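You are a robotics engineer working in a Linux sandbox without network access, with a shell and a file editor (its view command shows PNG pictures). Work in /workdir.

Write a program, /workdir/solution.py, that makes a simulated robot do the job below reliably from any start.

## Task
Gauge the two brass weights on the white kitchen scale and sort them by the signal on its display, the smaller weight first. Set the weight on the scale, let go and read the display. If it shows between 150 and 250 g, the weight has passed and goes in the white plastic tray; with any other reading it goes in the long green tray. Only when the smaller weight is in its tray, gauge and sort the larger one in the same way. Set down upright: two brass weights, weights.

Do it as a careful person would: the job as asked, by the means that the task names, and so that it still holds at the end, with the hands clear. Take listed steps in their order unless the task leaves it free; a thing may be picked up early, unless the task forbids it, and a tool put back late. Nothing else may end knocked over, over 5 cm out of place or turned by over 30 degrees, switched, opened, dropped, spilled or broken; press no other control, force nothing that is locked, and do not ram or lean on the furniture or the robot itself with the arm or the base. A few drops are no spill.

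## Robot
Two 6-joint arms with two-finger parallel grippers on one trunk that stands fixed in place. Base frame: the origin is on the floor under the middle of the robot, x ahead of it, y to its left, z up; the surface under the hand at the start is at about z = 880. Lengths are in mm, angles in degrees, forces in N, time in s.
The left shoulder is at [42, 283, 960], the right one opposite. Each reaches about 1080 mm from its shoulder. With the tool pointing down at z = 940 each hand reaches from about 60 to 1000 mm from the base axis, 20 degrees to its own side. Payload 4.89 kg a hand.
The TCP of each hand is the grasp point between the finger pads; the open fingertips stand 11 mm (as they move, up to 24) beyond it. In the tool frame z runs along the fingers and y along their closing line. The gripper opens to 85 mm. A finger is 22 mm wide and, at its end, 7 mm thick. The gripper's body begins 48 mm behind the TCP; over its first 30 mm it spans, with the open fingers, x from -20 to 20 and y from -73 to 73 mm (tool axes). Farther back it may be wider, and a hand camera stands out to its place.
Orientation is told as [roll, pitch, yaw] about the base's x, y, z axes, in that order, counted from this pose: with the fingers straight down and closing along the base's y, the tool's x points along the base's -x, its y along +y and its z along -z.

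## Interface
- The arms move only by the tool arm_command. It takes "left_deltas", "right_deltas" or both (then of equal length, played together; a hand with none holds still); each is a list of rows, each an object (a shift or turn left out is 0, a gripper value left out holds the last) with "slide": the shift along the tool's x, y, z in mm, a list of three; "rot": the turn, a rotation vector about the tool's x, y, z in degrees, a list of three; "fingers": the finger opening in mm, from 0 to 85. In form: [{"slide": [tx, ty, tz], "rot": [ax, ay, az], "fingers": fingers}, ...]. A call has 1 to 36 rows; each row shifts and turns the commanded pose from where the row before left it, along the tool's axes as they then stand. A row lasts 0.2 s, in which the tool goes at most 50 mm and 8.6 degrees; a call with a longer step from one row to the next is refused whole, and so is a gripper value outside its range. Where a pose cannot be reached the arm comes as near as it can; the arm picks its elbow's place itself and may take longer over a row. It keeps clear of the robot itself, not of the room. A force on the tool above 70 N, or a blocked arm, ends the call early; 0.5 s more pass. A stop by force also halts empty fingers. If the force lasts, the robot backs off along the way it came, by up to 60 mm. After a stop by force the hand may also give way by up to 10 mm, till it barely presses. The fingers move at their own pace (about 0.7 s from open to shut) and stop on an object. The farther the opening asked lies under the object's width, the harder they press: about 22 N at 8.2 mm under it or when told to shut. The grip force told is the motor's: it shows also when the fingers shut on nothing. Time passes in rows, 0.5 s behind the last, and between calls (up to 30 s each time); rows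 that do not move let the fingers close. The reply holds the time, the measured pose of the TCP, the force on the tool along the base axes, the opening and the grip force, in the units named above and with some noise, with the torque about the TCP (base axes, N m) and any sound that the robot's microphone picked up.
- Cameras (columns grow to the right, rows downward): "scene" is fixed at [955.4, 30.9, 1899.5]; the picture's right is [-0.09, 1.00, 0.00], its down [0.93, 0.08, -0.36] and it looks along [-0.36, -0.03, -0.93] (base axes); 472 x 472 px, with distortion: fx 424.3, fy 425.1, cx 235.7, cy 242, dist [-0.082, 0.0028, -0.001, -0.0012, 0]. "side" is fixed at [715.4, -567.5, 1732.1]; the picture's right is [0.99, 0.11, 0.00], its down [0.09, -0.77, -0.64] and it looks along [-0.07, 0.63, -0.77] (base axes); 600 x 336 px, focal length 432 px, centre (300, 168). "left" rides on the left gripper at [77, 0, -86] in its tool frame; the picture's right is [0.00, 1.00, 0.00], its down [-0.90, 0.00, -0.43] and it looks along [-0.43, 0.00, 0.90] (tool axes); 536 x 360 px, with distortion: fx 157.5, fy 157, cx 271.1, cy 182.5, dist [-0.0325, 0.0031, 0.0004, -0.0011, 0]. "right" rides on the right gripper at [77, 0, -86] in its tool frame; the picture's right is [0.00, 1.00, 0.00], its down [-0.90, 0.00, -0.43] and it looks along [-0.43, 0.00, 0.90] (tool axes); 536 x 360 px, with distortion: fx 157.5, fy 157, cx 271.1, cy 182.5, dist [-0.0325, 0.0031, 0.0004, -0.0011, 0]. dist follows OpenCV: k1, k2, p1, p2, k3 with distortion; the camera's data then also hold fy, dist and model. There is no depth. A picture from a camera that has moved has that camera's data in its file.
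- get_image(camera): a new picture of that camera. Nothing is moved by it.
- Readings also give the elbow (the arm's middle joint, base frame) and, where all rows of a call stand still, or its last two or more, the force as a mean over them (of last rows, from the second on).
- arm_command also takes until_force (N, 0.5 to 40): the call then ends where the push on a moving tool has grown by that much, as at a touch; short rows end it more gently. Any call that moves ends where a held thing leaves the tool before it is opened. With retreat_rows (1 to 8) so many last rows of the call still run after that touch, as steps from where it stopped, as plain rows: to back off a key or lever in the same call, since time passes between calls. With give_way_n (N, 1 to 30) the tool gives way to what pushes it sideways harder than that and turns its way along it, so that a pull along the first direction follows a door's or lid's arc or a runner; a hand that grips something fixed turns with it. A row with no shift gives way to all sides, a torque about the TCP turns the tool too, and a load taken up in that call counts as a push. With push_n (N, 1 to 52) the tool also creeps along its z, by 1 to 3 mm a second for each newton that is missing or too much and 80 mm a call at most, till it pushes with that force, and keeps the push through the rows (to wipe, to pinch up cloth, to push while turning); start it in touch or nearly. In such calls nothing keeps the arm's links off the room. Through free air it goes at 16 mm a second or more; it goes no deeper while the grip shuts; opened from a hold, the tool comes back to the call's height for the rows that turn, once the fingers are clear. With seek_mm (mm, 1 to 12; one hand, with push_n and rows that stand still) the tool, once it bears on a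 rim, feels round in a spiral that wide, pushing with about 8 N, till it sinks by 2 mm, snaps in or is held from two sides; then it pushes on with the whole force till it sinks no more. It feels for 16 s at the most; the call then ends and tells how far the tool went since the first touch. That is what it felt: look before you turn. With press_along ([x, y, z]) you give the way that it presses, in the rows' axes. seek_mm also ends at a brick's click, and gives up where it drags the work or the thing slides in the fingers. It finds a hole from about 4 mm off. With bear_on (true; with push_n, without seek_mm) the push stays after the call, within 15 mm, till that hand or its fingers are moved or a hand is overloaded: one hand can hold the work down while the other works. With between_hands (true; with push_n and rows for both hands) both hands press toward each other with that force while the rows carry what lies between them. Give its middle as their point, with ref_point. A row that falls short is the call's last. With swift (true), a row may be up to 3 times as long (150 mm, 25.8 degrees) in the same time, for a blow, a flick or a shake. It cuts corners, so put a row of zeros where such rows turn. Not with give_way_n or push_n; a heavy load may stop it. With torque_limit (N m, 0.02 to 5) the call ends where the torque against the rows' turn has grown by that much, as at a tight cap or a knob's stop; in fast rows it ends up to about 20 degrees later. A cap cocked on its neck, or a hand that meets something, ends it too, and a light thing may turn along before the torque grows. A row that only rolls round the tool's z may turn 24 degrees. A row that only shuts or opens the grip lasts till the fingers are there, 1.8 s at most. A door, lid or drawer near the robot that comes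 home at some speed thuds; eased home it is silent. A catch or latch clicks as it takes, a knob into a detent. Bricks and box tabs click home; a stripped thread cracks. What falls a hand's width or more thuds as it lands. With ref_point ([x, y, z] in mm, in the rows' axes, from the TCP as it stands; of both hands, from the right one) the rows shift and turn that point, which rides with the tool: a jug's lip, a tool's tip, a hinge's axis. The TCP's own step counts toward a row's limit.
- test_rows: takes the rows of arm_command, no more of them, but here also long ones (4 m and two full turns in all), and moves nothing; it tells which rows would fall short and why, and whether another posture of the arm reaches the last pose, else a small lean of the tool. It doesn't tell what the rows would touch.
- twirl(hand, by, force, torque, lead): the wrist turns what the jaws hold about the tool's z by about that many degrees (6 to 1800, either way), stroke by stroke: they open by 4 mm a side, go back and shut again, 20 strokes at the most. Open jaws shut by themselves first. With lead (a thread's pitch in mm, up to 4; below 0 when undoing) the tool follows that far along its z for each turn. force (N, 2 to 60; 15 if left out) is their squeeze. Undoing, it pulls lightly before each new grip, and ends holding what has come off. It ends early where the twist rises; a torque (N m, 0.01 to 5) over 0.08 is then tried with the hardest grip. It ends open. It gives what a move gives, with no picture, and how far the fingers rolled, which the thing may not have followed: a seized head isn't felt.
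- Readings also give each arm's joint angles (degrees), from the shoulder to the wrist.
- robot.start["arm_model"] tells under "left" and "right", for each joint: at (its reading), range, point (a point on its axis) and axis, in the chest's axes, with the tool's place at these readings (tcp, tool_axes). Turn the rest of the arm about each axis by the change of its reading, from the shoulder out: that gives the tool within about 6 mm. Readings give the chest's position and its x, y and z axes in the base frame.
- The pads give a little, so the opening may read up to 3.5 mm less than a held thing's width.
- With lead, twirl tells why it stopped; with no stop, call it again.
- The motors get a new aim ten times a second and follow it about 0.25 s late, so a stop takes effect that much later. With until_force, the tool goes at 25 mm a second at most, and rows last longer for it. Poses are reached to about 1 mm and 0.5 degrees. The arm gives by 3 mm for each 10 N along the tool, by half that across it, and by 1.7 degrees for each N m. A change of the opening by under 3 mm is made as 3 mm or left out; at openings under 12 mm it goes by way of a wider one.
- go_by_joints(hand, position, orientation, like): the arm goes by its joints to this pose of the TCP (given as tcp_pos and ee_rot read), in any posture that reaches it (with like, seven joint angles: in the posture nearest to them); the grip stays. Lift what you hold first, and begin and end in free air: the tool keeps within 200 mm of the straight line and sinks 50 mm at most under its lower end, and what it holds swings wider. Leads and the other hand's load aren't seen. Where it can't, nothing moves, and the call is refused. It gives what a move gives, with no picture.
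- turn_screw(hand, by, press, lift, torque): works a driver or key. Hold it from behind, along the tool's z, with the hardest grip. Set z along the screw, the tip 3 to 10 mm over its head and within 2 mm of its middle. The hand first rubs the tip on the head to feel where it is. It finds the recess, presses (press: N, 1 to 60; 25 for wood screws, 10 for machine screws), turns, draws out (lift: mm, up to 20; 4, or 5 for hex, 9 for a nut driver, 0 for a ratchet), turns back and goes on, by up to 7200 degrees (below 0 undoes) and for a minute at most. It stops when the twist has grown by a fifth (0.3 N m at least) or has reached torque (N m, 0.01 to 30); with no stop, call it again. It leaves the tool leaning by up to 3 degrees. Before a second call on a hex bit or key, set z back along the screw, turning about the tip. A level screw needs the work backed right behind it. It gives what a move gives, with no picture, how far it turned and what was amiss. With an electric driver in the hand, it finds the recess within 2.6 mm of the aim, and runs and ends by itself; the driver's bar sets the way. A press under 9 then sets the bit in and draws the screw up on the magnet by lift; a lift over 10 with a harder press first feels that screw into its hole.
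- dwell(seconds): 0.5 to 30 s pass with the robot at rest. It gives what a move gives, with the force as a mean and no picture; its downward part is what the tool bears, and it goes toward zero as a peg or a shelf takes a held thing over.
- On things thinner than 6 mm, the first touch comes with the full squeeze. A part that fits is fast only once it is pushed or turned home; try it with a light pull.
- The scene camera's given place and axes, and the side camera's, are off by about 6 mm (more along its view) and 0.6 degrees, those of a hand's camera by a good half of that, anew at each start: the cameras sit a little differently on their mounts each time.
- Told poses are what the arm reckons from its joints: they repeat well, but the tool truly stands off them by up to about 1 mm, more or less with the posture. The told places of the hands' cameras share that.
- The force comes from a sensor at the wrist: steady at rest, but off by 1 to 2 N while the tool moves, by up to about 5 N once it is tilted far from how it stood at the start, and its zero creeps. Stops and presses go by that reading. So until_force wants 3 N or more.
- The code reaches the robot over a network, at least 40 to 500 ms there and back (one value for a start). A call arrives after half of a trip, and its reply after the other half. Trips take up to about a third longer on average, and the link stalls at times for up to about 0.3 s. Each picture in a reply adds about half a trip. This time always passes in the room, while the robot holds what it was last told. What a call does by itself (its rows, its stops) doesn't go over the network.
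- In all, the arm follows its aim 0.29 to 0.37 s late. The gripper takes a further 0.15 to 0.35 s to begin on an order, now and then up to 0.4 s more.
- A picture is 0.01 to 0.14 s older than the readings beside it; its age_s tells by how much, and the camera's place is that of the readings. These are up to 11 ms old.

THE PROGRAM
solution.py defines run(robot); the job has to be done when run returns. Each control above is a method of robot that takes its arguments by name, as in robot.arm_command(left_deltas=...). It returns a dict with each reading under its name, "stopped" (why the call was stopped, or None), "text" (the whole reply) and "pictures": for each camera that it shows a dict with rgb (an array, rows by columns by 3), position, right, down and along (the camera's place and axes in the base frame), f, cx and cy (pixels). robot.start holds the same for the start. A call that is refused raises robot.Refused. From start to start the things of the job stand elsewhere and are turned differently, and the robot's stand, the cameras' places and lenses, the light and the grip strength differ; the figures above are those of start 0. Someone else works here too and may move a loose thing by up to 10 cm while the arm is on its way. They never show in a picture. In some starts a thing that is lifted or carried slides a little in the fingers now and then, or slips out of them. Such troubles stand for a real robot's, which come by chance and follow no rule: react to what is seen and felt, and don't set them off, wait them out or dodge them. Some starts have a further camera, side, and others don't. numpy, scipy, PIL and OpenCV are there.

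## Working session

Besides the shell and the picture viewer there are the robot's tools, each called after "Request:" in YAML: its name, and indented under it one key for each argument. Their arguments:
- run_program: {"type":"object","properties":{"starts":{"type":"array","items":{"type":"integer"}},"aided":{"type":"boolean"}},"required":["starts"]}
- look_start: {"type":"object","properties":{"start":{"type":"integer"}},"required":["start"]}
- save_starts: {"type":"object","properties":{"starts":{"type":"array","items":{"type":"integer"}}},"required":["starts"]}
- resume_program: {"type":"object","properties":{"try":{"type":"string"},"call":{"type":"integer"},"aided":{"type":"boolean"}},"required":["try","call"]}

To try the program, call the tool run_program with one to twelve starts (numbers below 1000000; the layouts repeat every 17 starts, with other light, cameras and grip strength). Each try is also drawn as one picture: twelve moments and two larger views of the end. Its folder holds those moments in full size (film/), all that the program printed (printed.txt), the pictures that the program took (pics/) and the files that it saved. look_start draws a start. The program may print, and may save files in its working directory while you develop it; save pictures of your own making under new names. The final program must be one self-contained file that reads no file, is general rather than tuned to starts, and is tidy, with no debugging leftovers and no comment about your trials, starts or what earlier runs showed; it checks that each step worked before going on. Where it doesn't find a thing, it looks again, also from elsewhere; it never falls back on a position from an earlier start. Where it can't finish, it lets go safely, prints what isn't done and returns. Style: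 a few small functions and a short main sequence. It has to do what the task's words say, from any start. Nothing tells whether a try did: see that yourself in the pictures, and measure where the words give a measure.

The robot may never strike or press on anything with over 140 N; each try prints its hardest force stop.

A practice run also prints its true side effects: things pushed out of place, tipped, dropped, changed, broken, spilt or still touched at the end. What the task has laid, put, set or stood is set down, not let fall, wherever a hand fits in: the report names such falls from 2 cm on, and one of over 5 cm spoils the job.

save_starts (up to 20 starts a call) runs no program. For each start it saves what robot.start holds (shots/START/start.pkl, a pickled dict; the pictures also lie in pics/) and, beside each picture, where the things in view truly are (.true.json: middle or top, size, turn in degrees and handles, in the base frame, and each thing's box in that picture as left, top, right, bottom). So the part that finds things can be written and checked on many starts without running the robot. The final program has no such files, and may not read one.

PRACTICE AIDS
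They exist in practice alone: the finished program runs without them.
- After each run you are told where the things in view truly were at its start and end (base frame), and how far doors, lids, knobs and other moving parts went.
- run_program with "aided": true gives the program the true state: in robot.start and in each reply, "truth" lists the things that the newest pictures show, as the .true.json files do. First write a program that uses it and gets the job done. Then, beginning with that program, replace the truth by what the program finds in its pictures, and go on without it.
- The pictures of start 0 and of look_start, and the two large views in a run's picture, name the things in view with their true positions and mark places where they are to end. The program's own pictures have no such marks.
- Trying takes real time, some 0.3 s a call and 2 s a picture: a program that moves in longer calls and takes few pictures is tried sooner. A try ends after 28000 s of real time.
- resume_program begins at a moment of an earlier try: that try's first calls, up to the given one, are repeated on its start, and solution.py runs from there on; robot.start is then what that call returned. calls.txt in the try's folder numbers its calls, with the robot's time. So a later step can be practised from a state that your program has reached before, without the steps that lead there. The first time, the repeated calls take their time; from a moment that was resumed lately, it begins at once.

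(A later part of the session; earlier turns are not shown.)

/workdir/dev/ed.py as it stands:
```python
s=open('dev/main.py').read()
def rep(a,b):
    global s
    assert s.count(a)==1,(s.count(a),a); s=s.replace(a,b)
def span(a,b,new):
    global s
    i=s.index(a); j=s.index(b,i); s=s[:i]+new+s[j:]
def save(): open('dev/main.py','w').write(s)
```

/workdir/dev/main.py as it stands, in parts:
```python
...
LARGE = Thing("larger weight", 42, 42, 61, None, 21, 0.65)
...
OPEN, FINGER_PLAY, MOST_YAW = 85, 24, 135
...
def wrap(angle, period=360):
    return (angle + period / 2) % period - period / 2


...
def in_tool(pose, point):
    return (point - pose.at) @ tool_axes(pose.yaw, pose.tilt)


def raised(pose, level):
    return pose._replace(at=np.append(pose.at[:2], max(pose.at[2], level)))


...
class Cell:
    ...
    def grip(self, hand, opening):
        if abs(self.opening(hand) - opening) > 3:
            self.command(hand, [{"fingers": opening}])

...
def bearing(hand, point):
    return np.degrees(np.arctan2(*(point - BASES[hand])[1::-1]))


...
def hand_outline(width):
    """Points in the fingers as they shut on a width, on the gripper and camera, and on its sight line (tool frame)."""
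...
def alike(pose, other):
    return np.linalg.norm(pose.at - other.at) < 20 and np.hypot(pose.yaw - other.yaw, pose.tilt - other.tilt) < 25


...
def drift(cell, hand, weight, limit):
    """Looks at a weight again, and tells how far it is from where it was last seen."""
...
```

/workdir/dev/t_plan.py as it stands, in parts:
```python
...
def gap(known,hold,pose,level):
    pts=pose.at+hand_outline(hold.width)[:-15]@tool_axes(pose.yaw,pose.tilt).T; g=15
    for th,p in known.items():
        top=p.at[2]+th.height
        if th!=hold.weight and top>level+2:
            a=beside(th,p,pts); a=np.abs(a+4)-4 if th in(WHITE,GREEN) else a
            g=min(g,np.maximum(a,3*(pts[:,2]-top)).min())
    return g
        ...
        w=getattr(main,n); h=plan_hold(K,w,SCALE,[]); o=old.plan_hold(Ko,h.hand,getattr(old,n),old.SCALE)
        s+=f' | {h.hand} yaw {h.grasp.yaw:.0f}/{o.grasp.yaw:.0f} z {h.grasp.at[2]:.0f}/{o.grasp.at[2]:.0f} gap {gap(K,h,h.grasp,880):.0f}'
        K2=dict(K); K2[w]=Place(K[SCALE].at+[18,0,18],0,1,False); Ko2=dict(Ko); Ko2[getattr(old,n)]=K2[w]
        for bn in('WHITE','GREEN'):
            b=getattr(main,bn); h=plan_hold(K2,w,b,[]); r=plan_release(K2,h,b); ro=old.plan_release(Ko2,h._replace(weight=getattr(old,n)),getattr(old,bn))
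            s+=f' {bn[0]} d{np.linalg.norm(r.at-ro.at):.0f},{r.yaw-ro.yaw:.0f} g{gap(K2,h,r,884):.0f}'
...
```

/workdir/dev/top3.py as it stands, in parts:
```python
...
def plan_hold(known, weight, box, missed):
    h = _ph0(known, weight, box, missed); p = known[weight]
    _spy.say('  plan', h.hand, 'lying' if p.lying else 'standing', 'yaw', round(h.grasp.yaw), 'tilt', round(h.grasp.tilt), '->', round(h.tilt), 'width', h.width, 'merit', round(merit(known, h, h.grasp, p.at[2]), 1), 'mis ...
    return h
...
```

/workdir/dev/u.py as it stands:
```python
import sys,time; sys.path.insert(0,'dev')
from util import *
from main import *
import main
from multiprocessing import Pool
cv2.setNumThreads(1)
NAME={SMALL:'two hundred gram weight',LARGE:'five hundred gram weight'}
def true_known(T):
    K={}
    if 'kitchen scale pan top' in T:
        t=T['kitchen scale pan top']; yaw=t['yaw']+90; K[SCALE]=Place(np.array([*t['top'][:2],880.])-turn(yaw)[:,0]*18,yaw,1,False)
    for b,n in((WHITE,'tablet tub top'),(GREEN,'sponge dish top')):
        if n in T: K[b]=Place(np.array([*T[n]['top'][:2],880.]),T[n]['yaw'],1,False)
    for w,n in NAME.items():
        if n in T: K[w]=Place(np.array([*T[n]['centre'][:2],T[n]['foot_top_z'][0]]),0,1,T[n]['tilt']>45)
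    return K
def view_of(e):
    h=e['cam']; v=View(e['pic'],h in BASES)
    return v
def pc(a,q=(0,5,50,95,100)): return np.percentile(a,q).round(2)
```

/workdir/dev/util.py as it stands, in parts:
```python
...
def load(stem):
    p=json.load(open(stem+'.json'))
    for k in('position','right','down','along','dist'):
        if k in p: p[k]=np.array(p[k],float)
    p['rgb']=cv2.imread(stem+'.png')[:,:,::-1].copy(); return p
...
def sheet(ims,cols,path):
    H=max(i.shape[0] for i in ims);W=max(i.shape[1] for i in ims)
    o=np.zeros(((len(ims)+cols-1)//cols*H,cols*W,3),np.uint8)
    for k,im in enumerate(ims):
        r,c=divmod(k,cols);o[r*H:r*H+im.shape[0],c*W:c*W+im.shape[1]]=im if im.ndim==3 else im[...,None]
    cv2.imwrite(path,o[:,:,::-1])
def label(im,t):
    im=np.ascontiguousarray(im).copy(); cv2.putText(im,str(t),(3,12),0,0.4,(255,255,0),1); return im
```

View /workdir/dev/m1.png

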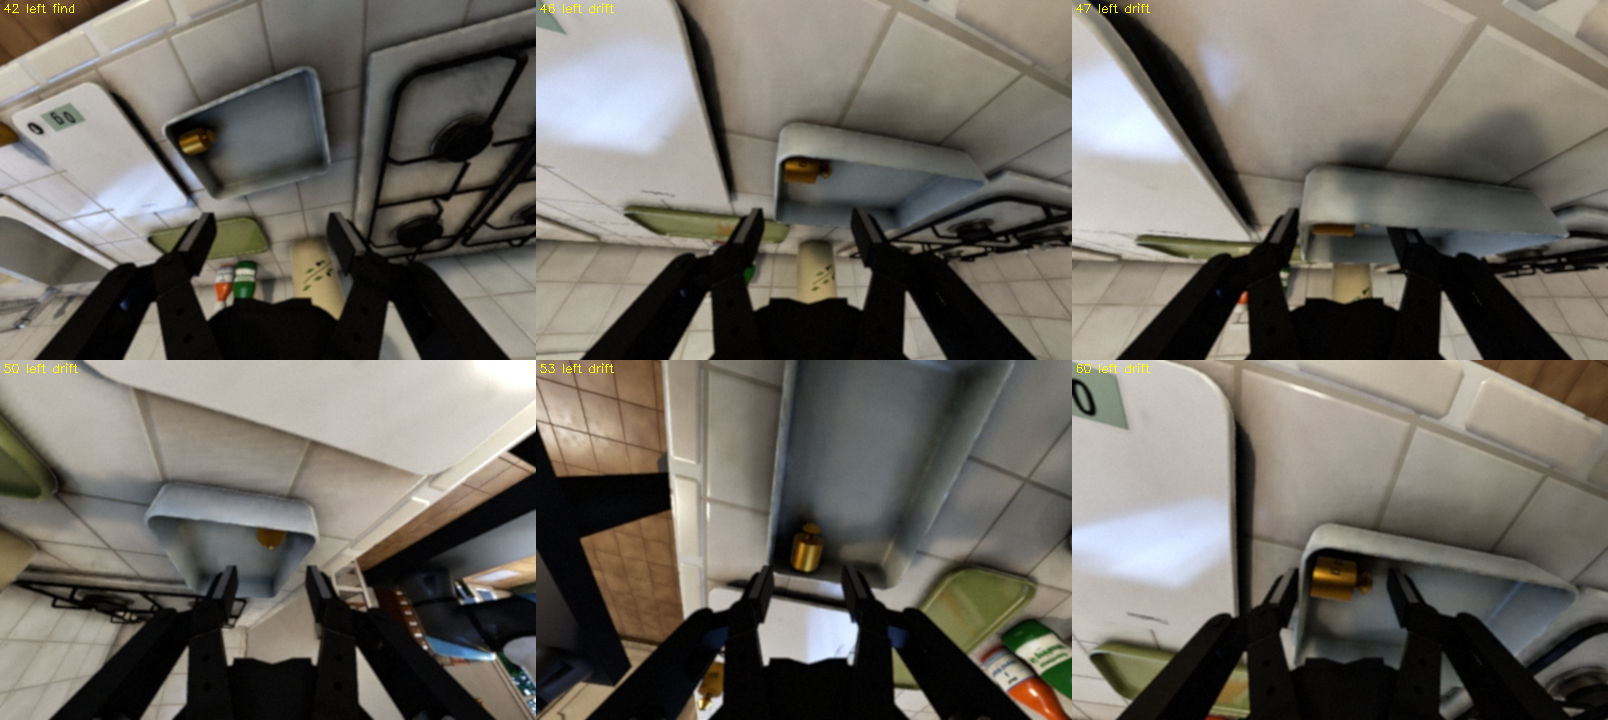

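```bash
cd /workdir && awk '$1>=245 && $1<=280' runs/026_start203/trace.txt | grep -E 'DROP|plan|see|stopped|pic' | cut -c1-130; echo; awk '$1>=413 && $1<=472' runs/026_start205/trace.txt | grep -E 'DROP|plan|see|stopped|pic' | cut -c1-130; python3 - <<'E'
import sys; sys.path.insert(0,'dev')
from util import *
ims=[]
for r,t0,t1 in(('026_start203',245,268),('026_start205',413,450)):
    L=pickle.load(open(f'runs/{r}/log.pkl','rb'))
    for k,e in enumerate(L):
        if t0<=e['now']['time_s']<=t1 and (e['tag']=='drift' or len(ims) in(0,3)):
            ims.append(label(e['pic']['rgb'],f"{r} {k} {e['tag']}")); print(r,k,e['truth']['five hundred gram weight'])
sheet(ims[:6],2,'dev/m1.png')
E
```

```text
245 DROP larger weight [821.0, -157.0, 974.0]
252 pic 44 right find
254 pic 45 right find
254   see box green tray [935.0, -180.0, 880.0] 97.5 0.46  err [5.0, -3.0, 0.0] -0.5
254   see weight larger weight [810.0, -198.0, 880.0] 0 0.81  err [18.0, 2.0, 1.0] True
254   plan right standing yaw -4 tilt 16 -> 16 width 42 merit 15.0 missed 0
258 pic 46 right drift
258   see drift larger weight [801.0, -198.0, 880.0] 0 0.77  err [9.0, 2.0, 1.0] True
263 pic 47 right drift
263   see drift larger weight [785.0, -198.0, 880.0] 0 0.72  err [-7.0, 2.0, 1.0] True
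267 pic 48 right find
269 pic 49 right find
269   see box kitchen scale [580.0, -240.0, 880.0] 160.0 0.05  err [-88.0, -113.0, 0.0] 160.0
269   see box green tray [918.0, -185.0, 880.0] 100.0 0.23  err [-12.0, -8.0, 0.0] 2.0
269   see weight larger weight [794.0, -200.0, 880.0] -175 0.78 LYING err [2.0, -0.0, 1.0] True
269   plan right lying yaw 5 tilt 30 -> -55 width 42 merit 8.2 missed 1
275 pic 50 right drift
275   see drift larger weight [795.0, -200.0, 880.0] -175 0.87 LYING err [3.0, -0.0, 1.0] True
279 pic 51 right drift
279   see drift larger weight [799.0, -202.0, 880.0] -175 0.78 LYING err [7.0, -2.0, 1.0] True

413 DROP larger weight [854.0, -119.0, 975.0]
421 pic 58 right find
423 pic 59 right find
423   see box green tray [930.0, -105.0, 880.0] 90.0 0.42  err [5.0, 1.0, 0.0] 0.0
423   see weight larger weight [920.0, -116.0, 884.0] 5 0.74 LYING err [2.0, -0.0, 5.0] True
423   plan right lying yaw 5 tilt 30 -> 30 width 42 merit 15.0 missed 0
429 pic 60 right drift
429   see drift larger weight [921.0, -116.0, 884.0] 5 0.78 LYING err [3.0, -0.0, 5.0] True
433 pic 61 right drift
433   see drift larger weight [914.0, -114.0, 884.0] 5 0.81 LYING err [-4.0, 2.0, 5.0] True
438 pic 62 right find
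440 pic 63 right find
440   see box green tray [930.0, -105.0, 880.0] 90.0 0.43  err [5.0, 1.0, 0.0] 0.0
440   see weight larger weight [920.0, -116.0, 884.0] 5 0.73 LYING err [2.0, -0.0, 5.0] True
440   plan right lying yaw 5 tilt 30 -> 30 width 42 merit 15.0 missed 1
446 pic 64 right drift
446   see drift larger weight [921.0, -116.0, 884.0] 5 0.77 LYING err [3.0, -0.0, 5.0] True
451 pic 65 right drift
451   see drift larger weight [914.0, -114.0, 884.0] 5 0.80 LYING err [-4.0, 2.0, 5.0] True
456 pic 66 right find
458 pic 67 right find
458   see box green tray [930.0, -105.0, 880.0] 90.0 0.43  err [5.0, 1.0, 0.0] 0.0
458   see weight larger weight [920.0, -116.0, 884.0] 5 0.73 LYING err [2.0, -0.0, 5.0] True
458   plan right lying yaw 80 tilt 30 -> 30 width 61 merit 2.2 missed 2
463 pic 68 right drift
463   see drift larger weight [917.0, -116.0, 884.0] 5 0.72 LYING err [-1.0, -0.0, 5.0] True
469 pic 69 right drift
469   see drift larger weight [916.0, -118.0, 884.0] 5 0.81 LYING err [-2.0, -2.0, 5.0] True
026_start203 44 {'name': 'five hundred gram weight', 'centre': [792.0, -200.0, 906.0], 'size': [42.0, 42.0, 61.0], 'yaw': -83.0, 'tilt': 79, 'foot_top_z': [879.0, 934.0]}
026_start203 46 {'name': 'five hundred gram weight', 'centre': [792.0, -200.0, 906.0], 'size': [42.0, 42.0, 61.0], 'yaw': -83.0, 'tilt': 79, 'foot_top_z': [879.0, 934.0]}
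026_start203 47 {'name': 'five hundred gram weight', 'centre': [792.0, -200.0, 906.0], 'size': [42.0, 42.0, 61.0], 'yaw': -83.0, 'tilt': 79, 'foot_top_z': [879.0, 934.0]}
026_start203 48 {'name': 'five hundred gram weight', 'centre': [792.0, -200.0, 906.0], 'size': [42.0, 42.0, 61.0], 'yaw': -83.0, 'tilt': 79, 'foot_top_z': [879.0, 934.0]}
026_start205 60 {'name': 'five hundred gram weight', 'centre': [918.0, -116.0, 905.0], 'size': [42.0, 42.0, 61.0], 'yaw': -90.0, 'tilt': 90, 'foot_top_z': [879.0, 930.0]}
026_start205 61 {'name': 'five hundred gram weight', 'centre': [918.0, -116.0, 905.0], 'size': [42.0, 42.0, 61.0], 'yaw': -90.0, 'tilt': 90, 'foot_top_z': [879.0, 930.0]}
026_start205 64 {'name': 'five hundred gram weight', 'centre': [918.0, -116.0, 905.0], 'size': [42.0, 42.0, 61.0], 'yaw': -90.0, 'tilt': 90, 'foot_top_z': [879.0, 930.0]}
```

View /workdir/dev/m1.png

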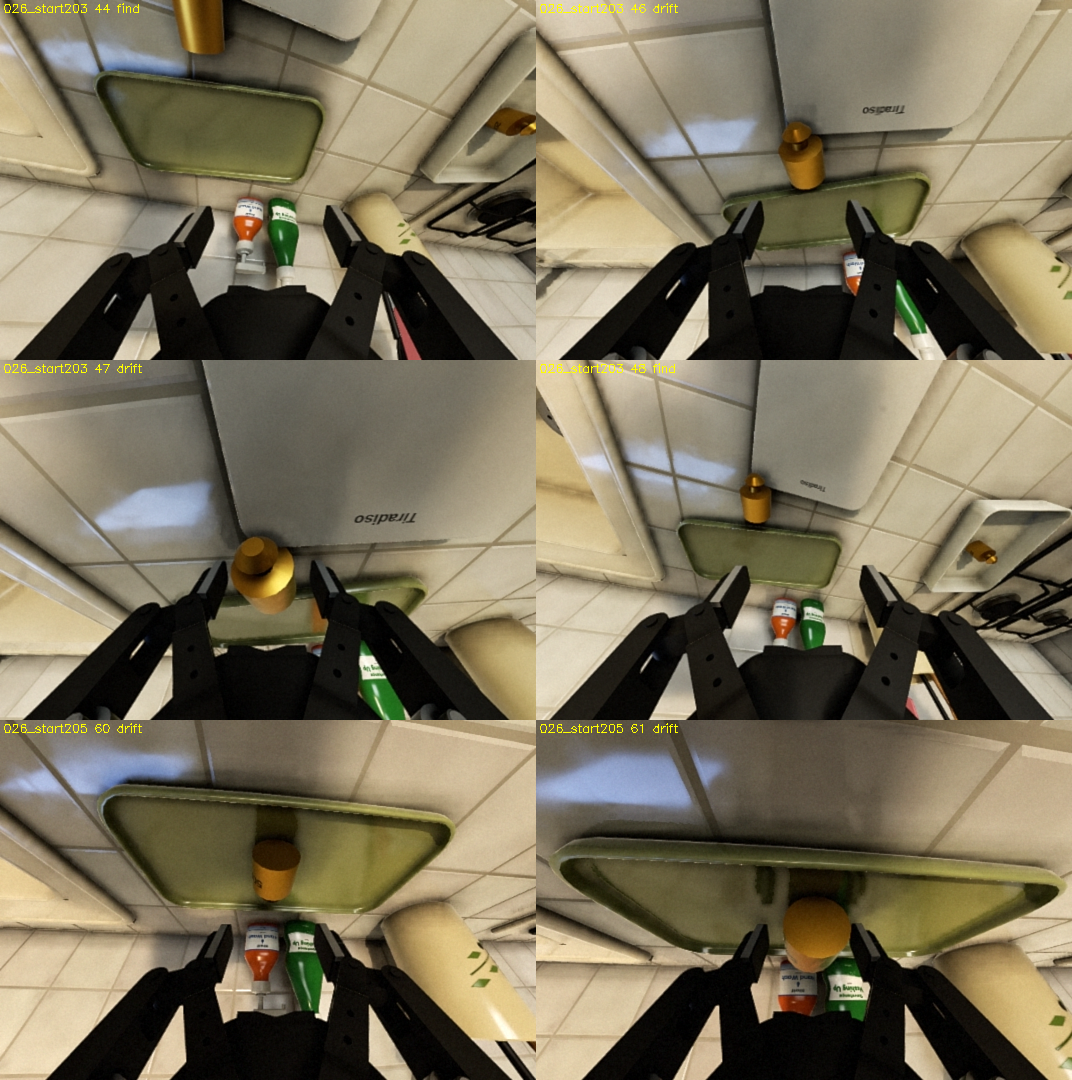

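```bash
cd /workdir && cp dev/main.py dev/main_v4.py && python3 - <<'E'
import sys; sys.path.insert(0,'dev')
import ed
ed.rep('''# A hand takes a weight of this width at the pose grasp; it sets it down on foot, with this tilt and near this yaw.
Hold = namedtuple("Hold", "hand weight width grasp foot yaw tilt")''','''# A hand shuts from opening to width on a weight at the pose grasp, and sets it down on foot, at tilt and near yaw.
Hold = namedtuple("Hold", "hand weight opening width grasp foot yaw tilt")''')
ed.rep("OPEN, FINGER_PLAY, MOST_YAW = 85, 24, 135\n","OPEN, MOST_YAW = 85, 135\nPLAYS = 24, 11  # how much wider than a weight the fingers open: where there is room, and where it is tight\n")
ed.rep("TRIES = 12","TRIES = 20")
ed.rep('''def hand_outline(width):
    """Points in the fingers as they shut on a width, on the gripper and camera, and on its sight line (tool frame)."""
    shut, wide = width / 2, (width + FINGER_PLAY) / 2
''','''def hand_outline(wide, shut):
    """Points in the fingers between two half openings, on the gripper, the camera and its sight line (tool frame)."""
''')
ed.rep("hand_outline(hold.width) @","hand_outline(hold.opening / 2, hold.width / 2) @")
ed.rep("    for swing, lift in product(range(-80, 81, 10), (0, 7, 14)):","    for swing, lift, play in product(range(-80, 81, 10), (0, 7, 14), PLAYS):")
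ed.rep('''        hold = Hold(hand, weight, weight.width, grasp, in_tool(grasp, place.at), bearing(hand, goal), tilt)
        yield hold, 0.03 * abs(swing) + 0.6 * lift
''','''        foot, cost = in_tool(grasp, place.at), 0.03 * abs(swing) + 0.6 * lift - 0.6 * play
        yield Hold(hand, weight, weight.width + play, weight.width, grasp, foot, bearing(hand, goal), tilt), cost
''')
ed.rep("for swing, tilt, twist, shift in product((0, 90, 180, 270), (0, 30), (0, -15, 15), (0, -6, 6)):","for swing, tilt, twist, shift, play in product((0, 90, 180, 270), (0, 30), (0, -15, 15), (0, -6, 6), PLAYS):")
ed.rep("        cost = 0.25 * abs(twist) + 0.5 * abs(shift)\n","        cost = 6 * abs(twist) / play + 0.5 * abs(shift) - 0.6 * play\n")
ed.rep("yield Hold(hand, weight, width, grasp, foot, np.copysign","yield Hold(hand, weight, width + play, width, grasp, foot, np.copysign")
ed.rep("yield Hold(hand, weight, width, grasp, in_tool(grasp, place.at), wrap(swing), tilt), cost + 7","yield Hold(hand, weight, width + play, width, grasp, in_tool(grasp, place.at), wrap(swing), tilt), cost + 7")
ed.rep("raised(hold.grasp, above), hold.width + FINGER_PLAY)","raised(hold.grasp, above), hold.opening)")
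ed.rep("        cell.grip(hand, hold.width + FINGER_PLAY)","        cell.grip(hand, hold.opening)")
ed.rep("cell.grip(hold.hand, hold.width + FINGER_PLAY)","cell.grip(hold.hand, hold.opening)")
ed.rep("cell.grip(hand, LARGE.width + FINGER_PLAY)","cell.grip(hand, LARGE.width + max(PLAYS))")
ed.rep("    drift(cell, hand, weight, 7)\n","    drift(cell, hand, weight, 11 if cell.known[weight].lying else 7)\n")
ed.save()
E
grep -n FINGER_PLAY dev/main.py; awk 'length>120{print FILENAME": "FNR": "length}' dev/main.py
python3 - <<'E'
s=open('/workdir/dev/t_plan.py').read()
s=s.replace("hand_outline(hold.width)[:-15]","hand_outline(hold.opening/2,hold.width/2)[:-15]").replace("h._replace(weight=getattr(old,n))","old.Hold(h.hand,getattr(old,n),h.width,h.grasp,h.foot,h.yaw,h.tilt)").replace(" gap {gap(K,h,h.grasp,880):.0f}"," op {h.opening} gap {gap(K,h,h.grasp,880):.0f}")
open('/workdir/dev/t_plan.py','w').write(s)
s=open('/workdir/dev/top3.py').read().replace("'width', h.width,","'width', h.width, h.opening,")
open('/workdir/dev/top3.py','w').write(s)
E
python3 dev/t_plan.py | cut -c1-150
```

```text
0 | right yaw 44/44 z 910/910 op 55 gap 15 W d0,0 g15 G d0,0 g15 | right yaw 21/21 z 910/910 op 66 gap 15 W d0,0 g15 G d0,0 g15
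1 | right yaw 49/49 z 910/910 op 55 gap 15 W d0,0 g15 G d0,0 g15 | right yaw 26/26 z 910/910 op 66 gap 15 W d0,0 g15 G d0,0 g15
2 | left yaw -5/-5 z 910/910 op 55 gap 15 W d0,0 g15 G d0,0 g15 | left yaw -45/-45 z 910/910 op 66 gap 15 W d0,0 g15 G d0,0 g15
3 | left yaw -13/-13 z 910/910 op 55 gap 15 W d0,0 g15 G d0,0 g15 | left yaw -48/-48 z 910/910 op 66 gap 15 W d0,0 g15 G d0,0 g15
4 | right yaw 37/37 z 910/910 op 55 gap 15 W d0,0 g15 G d0,0 g15 | right yaw -0/-0 z 910/910 op 66 gap 15 W d0,0 g15 G d0,0 g15
5 | left yaw -28/-28 z 910/910 op 55 gap 15 W d0,0 g15 G d0,0 g15 | right yaw 15/15 z 910/910 op 66 gap 15 W d0,0 g15 G d0,0 g15
6 | right yaw 66/66 z 910/910 op 55 gap 15 W d0,0 g15 G d0,0 g15 | right yaw 36/36 z 910/910 op 66 gap 15 W d0,0 g15 G d0,0 g15
7 | right yaw 84/84 z 910/910 op 55 gap 15 W d0,0 g15 G d0,0 g15 | right yaw 43/43 z 910/910 op 66 gap 15 W d0,0 g15 G d0,0 g15
8 | right yaw 44/44 z 910/910 op 55 gap 15 W d0,0 g15 G d0,0 g15 | right yaw 17/17 z 910/910 op 66 gap 15 W d0,0 g15 G d0,0 g15
9 | right yaw 18/28 z 910/910 op 55 gap 15 W d0,0 g15 G d0,0 g15 | right yaw 20/20 z 910/910 op 66 gap 15 W d0,0 g15 G d0,0 g15
10 | right yaw 38/38 z 910/910 op 55 gap 15 W d0,0 g15 G d0,0 g15 | right yaw 7/7 z 910/910 op 66 gap 15 W d0,0 g15 G d0,0 g15
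11 | right yaw 56/56 z 910/910 op 55 gap 15 W d0,0 g15 G d0,0 g15 | right yaw 17/17 z 910/910 op 66 gap 15 W d0,0 g15 G d0,0 g15
12 | right yaw 38/38 z 910/910 op 55 gap 15 W d0,0 g15 G d0,0 g15 | right yaw 6/6 z 910/910 op 66 gap 15 W d0,0 g15 G d0,0 g15
13 | left yaw -17/-17 z 910/910 op 55 gap 15 W d0,0 g15 G d0,0 g15 | right yaw 20/20 z 910/910 op 66 gap 15 W d0,0 g15 G d0,0 g15
14 | right yaw 47/47 z 910/910 op 55 gap 15 W d0,0 g15 G d0,0 g15 | right yaw 6/6 z 910/910 op 66 gap 15 W d0,0 g15 G d0,0 g15
15 | right yaw 38/38 z 910/910 op 55 gap 15 W d0,0 g15 G d0,0 g15 | right yaw 2/2 z 910/910 op 66 gap 15 W d0,0 g15 G d0,0 g15
16 | right yaw 43/43 z 910/910 op 55 gap 15 W d0,0 g15 G d0,0 g15 | right yaw 7/7 z 910/910 op 66 gap 15 W d0,0 g15 G d0,0 g15
out 76 [-5.18  1.12  4.69  7.97 11.16 15.  ]
in 76 [-3.98 -3.89 -3.36  3.96  7.21 15.  ]
green 74 [-3.92 -1.75  5.68 12.04 15.   15.  ]
scale 74 [-0.65  4.62  7.6  11.59 14.73 15.  ]
```

```bash
cd /workdir && awk '$2>=215 && $2<=232' runs/026_start207/calls.txt; sed '/^def _run(robot):/,$d' dev/top3.py > dev/top4.py; cat dev/main.py dev/wrap.py dev/top4.py > solution.py && python3 -c "import solution" && tail -8 solution.py
```

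```text
139 215.0 s arm_command
140 215.1 s get_image
141 216.7 s arm_command
142 218.6 s arm_command
143 221.4 s arm_command
144 223.0 s dwell
145 223.9 s arm_command
146 225.1 s arm_command
147 225.2 s get_image
148 226.7 s arm_command
149 226.8 s get_image
150 229.4 s arm_command
        pickle.dump(_spy.log, open('log.pkl', 'wb')); open('trace.txt', 'w').write('\n'.join(_spy.lines) + '\n')

# ---- test: drop the weight at random points of the way ----
_run0, _cmd0, _ph0 = _run, Cell.command, plan_hold
def plan_hold(known, weight, box, missed):
    h = _ph0(known, weight, box, missed); p = known[weight]
    _spy.say('  plan', h.hand, 'lying' if p.lying else 'standing', 'yaw', round(h.grasp.yaw), 'tilt', round(h.grasp.tilt), '->', round(h.tilt), 'width', h.width, h.opening, 'merit', round(merit(known, h, h.grasp, p.at[2]), 1), 'missed', len(missed))
    return h
```

Request:
resume_program:
  try: "026_start207"
  call: 146
  aided: true

```text
start 207: the program ran to its end; ended at 626 s after 247 calls; force stops 0; side effects: none; picture: runs/027_start207/film.png
truly, at the start (base frame, mm): two hundred gram weight middle [556.0, 309.0, 903.0], turned 48.0 degrees; kitchen scale pan top [671.0, 20.0, 898.0], turned -90.0 degrees; tablet tub top [675.0, 255.0, 884.0], turned 95.0 degrees; five hundred gram weight middle [552.0, -124.0, 911.0], turned -155.0 degrees; sponge dish top [908.0, 60.0, 884.0], turned -90.0 degrees; tablet tub middle [675.0, 255.0, 900.0], turned 95.0 degrees; kitchen scale tare button middle [567.0, -35.0, 899.0], slid to -0.0 (shut 0.0, open 2.0); kitchen scale middle [653.0, 20.0, 889.0], turned -90.0 degrees; tasting spoon middle [968.0, 323.0, 1027.0], turned 160.0 degrees; pastry spatula middle [993.0, 273.0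, 1022.0], turned -110.0 degrees
truly, at the end (base frame, mm): two hundred gram weight middle [672.0, 249.0, 907.0], turned 68.0 degrees; kitchen scale pan top [671.0, 20.0, 898.0], turned -90.0 degrees; tablet tub top [672.0, 256.0, 884.0], turned 95.0 degrees; five hundred gram weight middle [915.0, 54.0, 915.0], turned -125.0 degrees; sponge dish top [908.0, 60.0, 884.0], turned -90.0 degrees; dishwasher power button middle [476.0, 326.0, 795.0], slid to -0.0 (shut 0.0, open 3.0); tablet tub middle [672.0, 256.0, 900.0], turned 95.0 degrees
truly, parts that move: kitchen scale tare button slides from 0 (shut) to 2 (open) mm: -0 at the start, -0 to -0 on the way, -0 at the end; soap dispenser pump slides from 0 (shut) to 13 (open) mm: -0 at the start, -0 to -0 on the way, -0 at the end; dishwasher door turns from 0 (shut) to 89 (open) degrees: -0 at the start, -0 to -0 on the way, -0 at the end; dishwasher power button slides from 0 (shut) to 3 (open) mm: -0 at the start, -0 to -0 on the way, -0 at the end; dishwasher start button slides from 0 (shut) to 3 (open) mm: -0 at the start, -0 to -0 on the way, -0 at the end
Setback: the fingers did not get round the smaller weight.
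Setback: the smaller weight slipped out of the fingers.
Setback: the fingers did not get round the smaller weight.
The smaller weight read 200 g and stands in the white tray.
Setback: the larger weight slipped out of the fingers.
Setback: the larger weight slipped out of the fingers.
The larger weight read 500 g and stands in the green tray.
```

```bash
cd /workdir && grep -E 'plan|stopped|see drift' $(ls -d runs/*_start207 | tail -1)/trace.txt | cut -c1-150 | head -40; cat dev/main.py dev/wrap.py dev/top3.py > solution.py
```

```text
283   plan left lying yaw -75 tilt 30 -> -55 width 31 55 merit -29.6 missed 0
290   see drift smaller weight [646.0, 193.0, 884.0] 105 0.69 LYING err [-1.0, 2.0, 1.0] True
294 arm left 11 [644.6, 197.9, 940.6] [-0.1, -30.1, -75.2] F [0.5, -0.2, 1.1] w 55.1 0.1 stopped in row 8 (left hand): the force on the tool changed b
301   plan left lying yaw -75 tilt 0 -> 0 width 31 42 merit -17.9 missed 1
309   see drift smaller weight [646.0, 190.0, 884.0] 105 0.76 LYING err [-1.0, -1.0, 0.0] True
312   see drift smaller weight [646.0, 193.0, 884.0] 105 0.77 LYING err [-1.0, 2.0, 0.0] True
316 arm left 6 [646.9, 186.5, 994.5] [0.0, 0.2, -74.8] F [0.0, -1.0, -0.3] w 0.0 20.1 stopped in row 6 (left hand): the held thing left the tool; the 
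325   plan left lying yaw -85 tilt 30 -> -55 width 31 55 merit -25.8 missed 0
333   see drift smaller weight [649.0, 182.0, 884.0] 95 0.77 LYING err [-2.0, 1.0, 3.0] True
335 arm left 11 [649.6, 186.5, 935.0] [-0.3, -30.1, -84.7] F [0.2, 0.2, 2.8] w 54.7 0.3 stopped in row 9 (left hand): the force on the tool changed by
342   plan left lying yaw -85 tilt 0 -> 0 width 31 42 merit -13.8 missed 1
351   see drift smaller weight [650.0, 182.0, 884.0] 95 0.79 LYING err [-1.0, 1.0, 3.0] True
355   see drift smaller weight [650.0, 183.0, 884.0] 95 0.83 LYING err [-1.0, 2.0, 3.0] True
371 arm left 22 [676.7, 23.2, 928.0] [0.0, 0.1, 0.1] F [-0.1, -0.2, -1.8] w 30.2 27.6 stopped in row 22 (left hand): the force on the tool changed by 
389   plan left lying yaw -5 tilt 30 -> -55 width 31 55 merit 15.0 missed 0
396   see drift smaller weight [673.0, 24.0, 898.0] 175 0.86 LYING err [-1.0, 2.0, 3.0] True
399   see drift smaller weight [671.0, 24.0, 898.0] 175 0.81 LYING err [-3.0, 2.0, 3.0] True
416 arm left 22 [678.9, 29.9, 932.2] [0.3, 55.1, 60.3] F [1.8, -2.5, 4.2] w 30.2 27.5 stopped in row 19 (left hand): the force on the tool changed by 
445   plan left standing yaw -34 tilt 0 -> 0 width 31 55 merit 15.0 missed 0
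452   see drift smaller weight [669.0, 18.0, 898.0] 0 0.87  err [-2.0, 3.0, 0.0] False
456   see drift smaller weight [669.0, 18.0, 898.0] 0 0.83  err [-2.0, 3.0, 0.0] False
472 arm left 36 [669.7, 249.8, 913.8] [0.0, -0.1, -15.4] F [-0.4, -0.7, -1.6] w 30.2 28.2 stopped in row 35 (left hand): the force on the tool changed
490   plan left standing yaw -48 tilt 0 -> 0 width 42 66 merit 15.0 missed 0
496   see drift larger weight [550.0, -122.0, 880.0] 0 0.86  err [-2.0, 2.0, 0.0] False
501   see drift larger weight [549.0, -120.0, 880.0] 0 0.80  err [-3.0, 4.0, 0.0] False
506 arm left 1 [550.2, -121.8, 972.4] [-0.3, 0.1, -47.8] F [0.1, -0.8, 0.1] w 21.2 1.5 stopped in row 1 (left hand): the held thing left the tool; the
513   plan left standing yaw -48 tilt 0 -> 0 width 42 66 merit 15.0 missed 0
519   see drift larger weight [541.0, -123.0, 880.0] 0 0.85  err [-2.0, 2.0, 0.0] False
523   see drift larger weight [540.0, -121.0, 880.0] 0 0.79  err [-3.0, 4.0, 0.0] False
530 arm left 8 [671.6, 17.4, 974.7] [-0.3, 0.0, -33.3] F [0.5, -0.7, 0.2] w 0.0 23.2 stopped in row 8 (left hand): the held thing left the tool; the c
538   plan left standing yaw -33 tilt 0 -> 0 width 42 66 merit 15.0 missed 0
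543   see drift larger weight [690.0, 6.0, 898.0] 0 0.89  err [-1.0, 2.0, 0.0] False
546   see drift larger weight [689.0, 7.0, 898.0] 0 0.85  err [-2.0, 3.0, 0.0] False
559 arm left 22 [673.3, 20.2, 927.6] [-0.3, 0.3, -29.7] F [-0.2, -0.7, -4.2] w 41.0 27.6 stopped in row 22 (left hand): the force on the tool changed 
586   plan left standing yaw -33 tilt 21 -> 21 width 42 66 merit 15.0 missed 0
591   see drift larger weight [675.0, 21.0, 898.0] 0 0.85  err [1.0, 2.0, 0.0] False
595   see drift larger weight [674.0, 22.0, 898.0] 0 0.77  err [0.0, 3.0, 0.0] False
610 arm left 27 [912.1, 56.1, 915.8] [-0.1, -21.4, -29.7] F [-0.9, 0.1, -1.8] w 41.0 28.0 stopped in row 27 (left hand): the force on the tool changed
```

```bash
cd /workdir && python3 - <<'E'
import sys; sys.path.insert(0,'dev')
import ed
ed.rep("return min(gap, 4 * gap - 15) - strain","return min(gap, 6 * gap - 25) - strain")
ed.rep("cost += 10 * sum(alike(","cost += 15 * sum(alike(")
ed.save()
E
python3 dev/t_plan.py | tail -4; cat dev/main.py dev/wrap.py dev/top3.py > solution.py; python3 -c "import solution"
```

```text
out 76 [-3.8   2.83  4.69  7.97 11.16 15.  ]
in 76 [-3.98 -3.88 -3.2   4.63  7.44 15.  ]
green 74 [-3.92  1.41  5.68 12.04 15.   15.  ]
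scale 74 [-0.65  5.72  7.76 11.59 14.73 15.  ]
```

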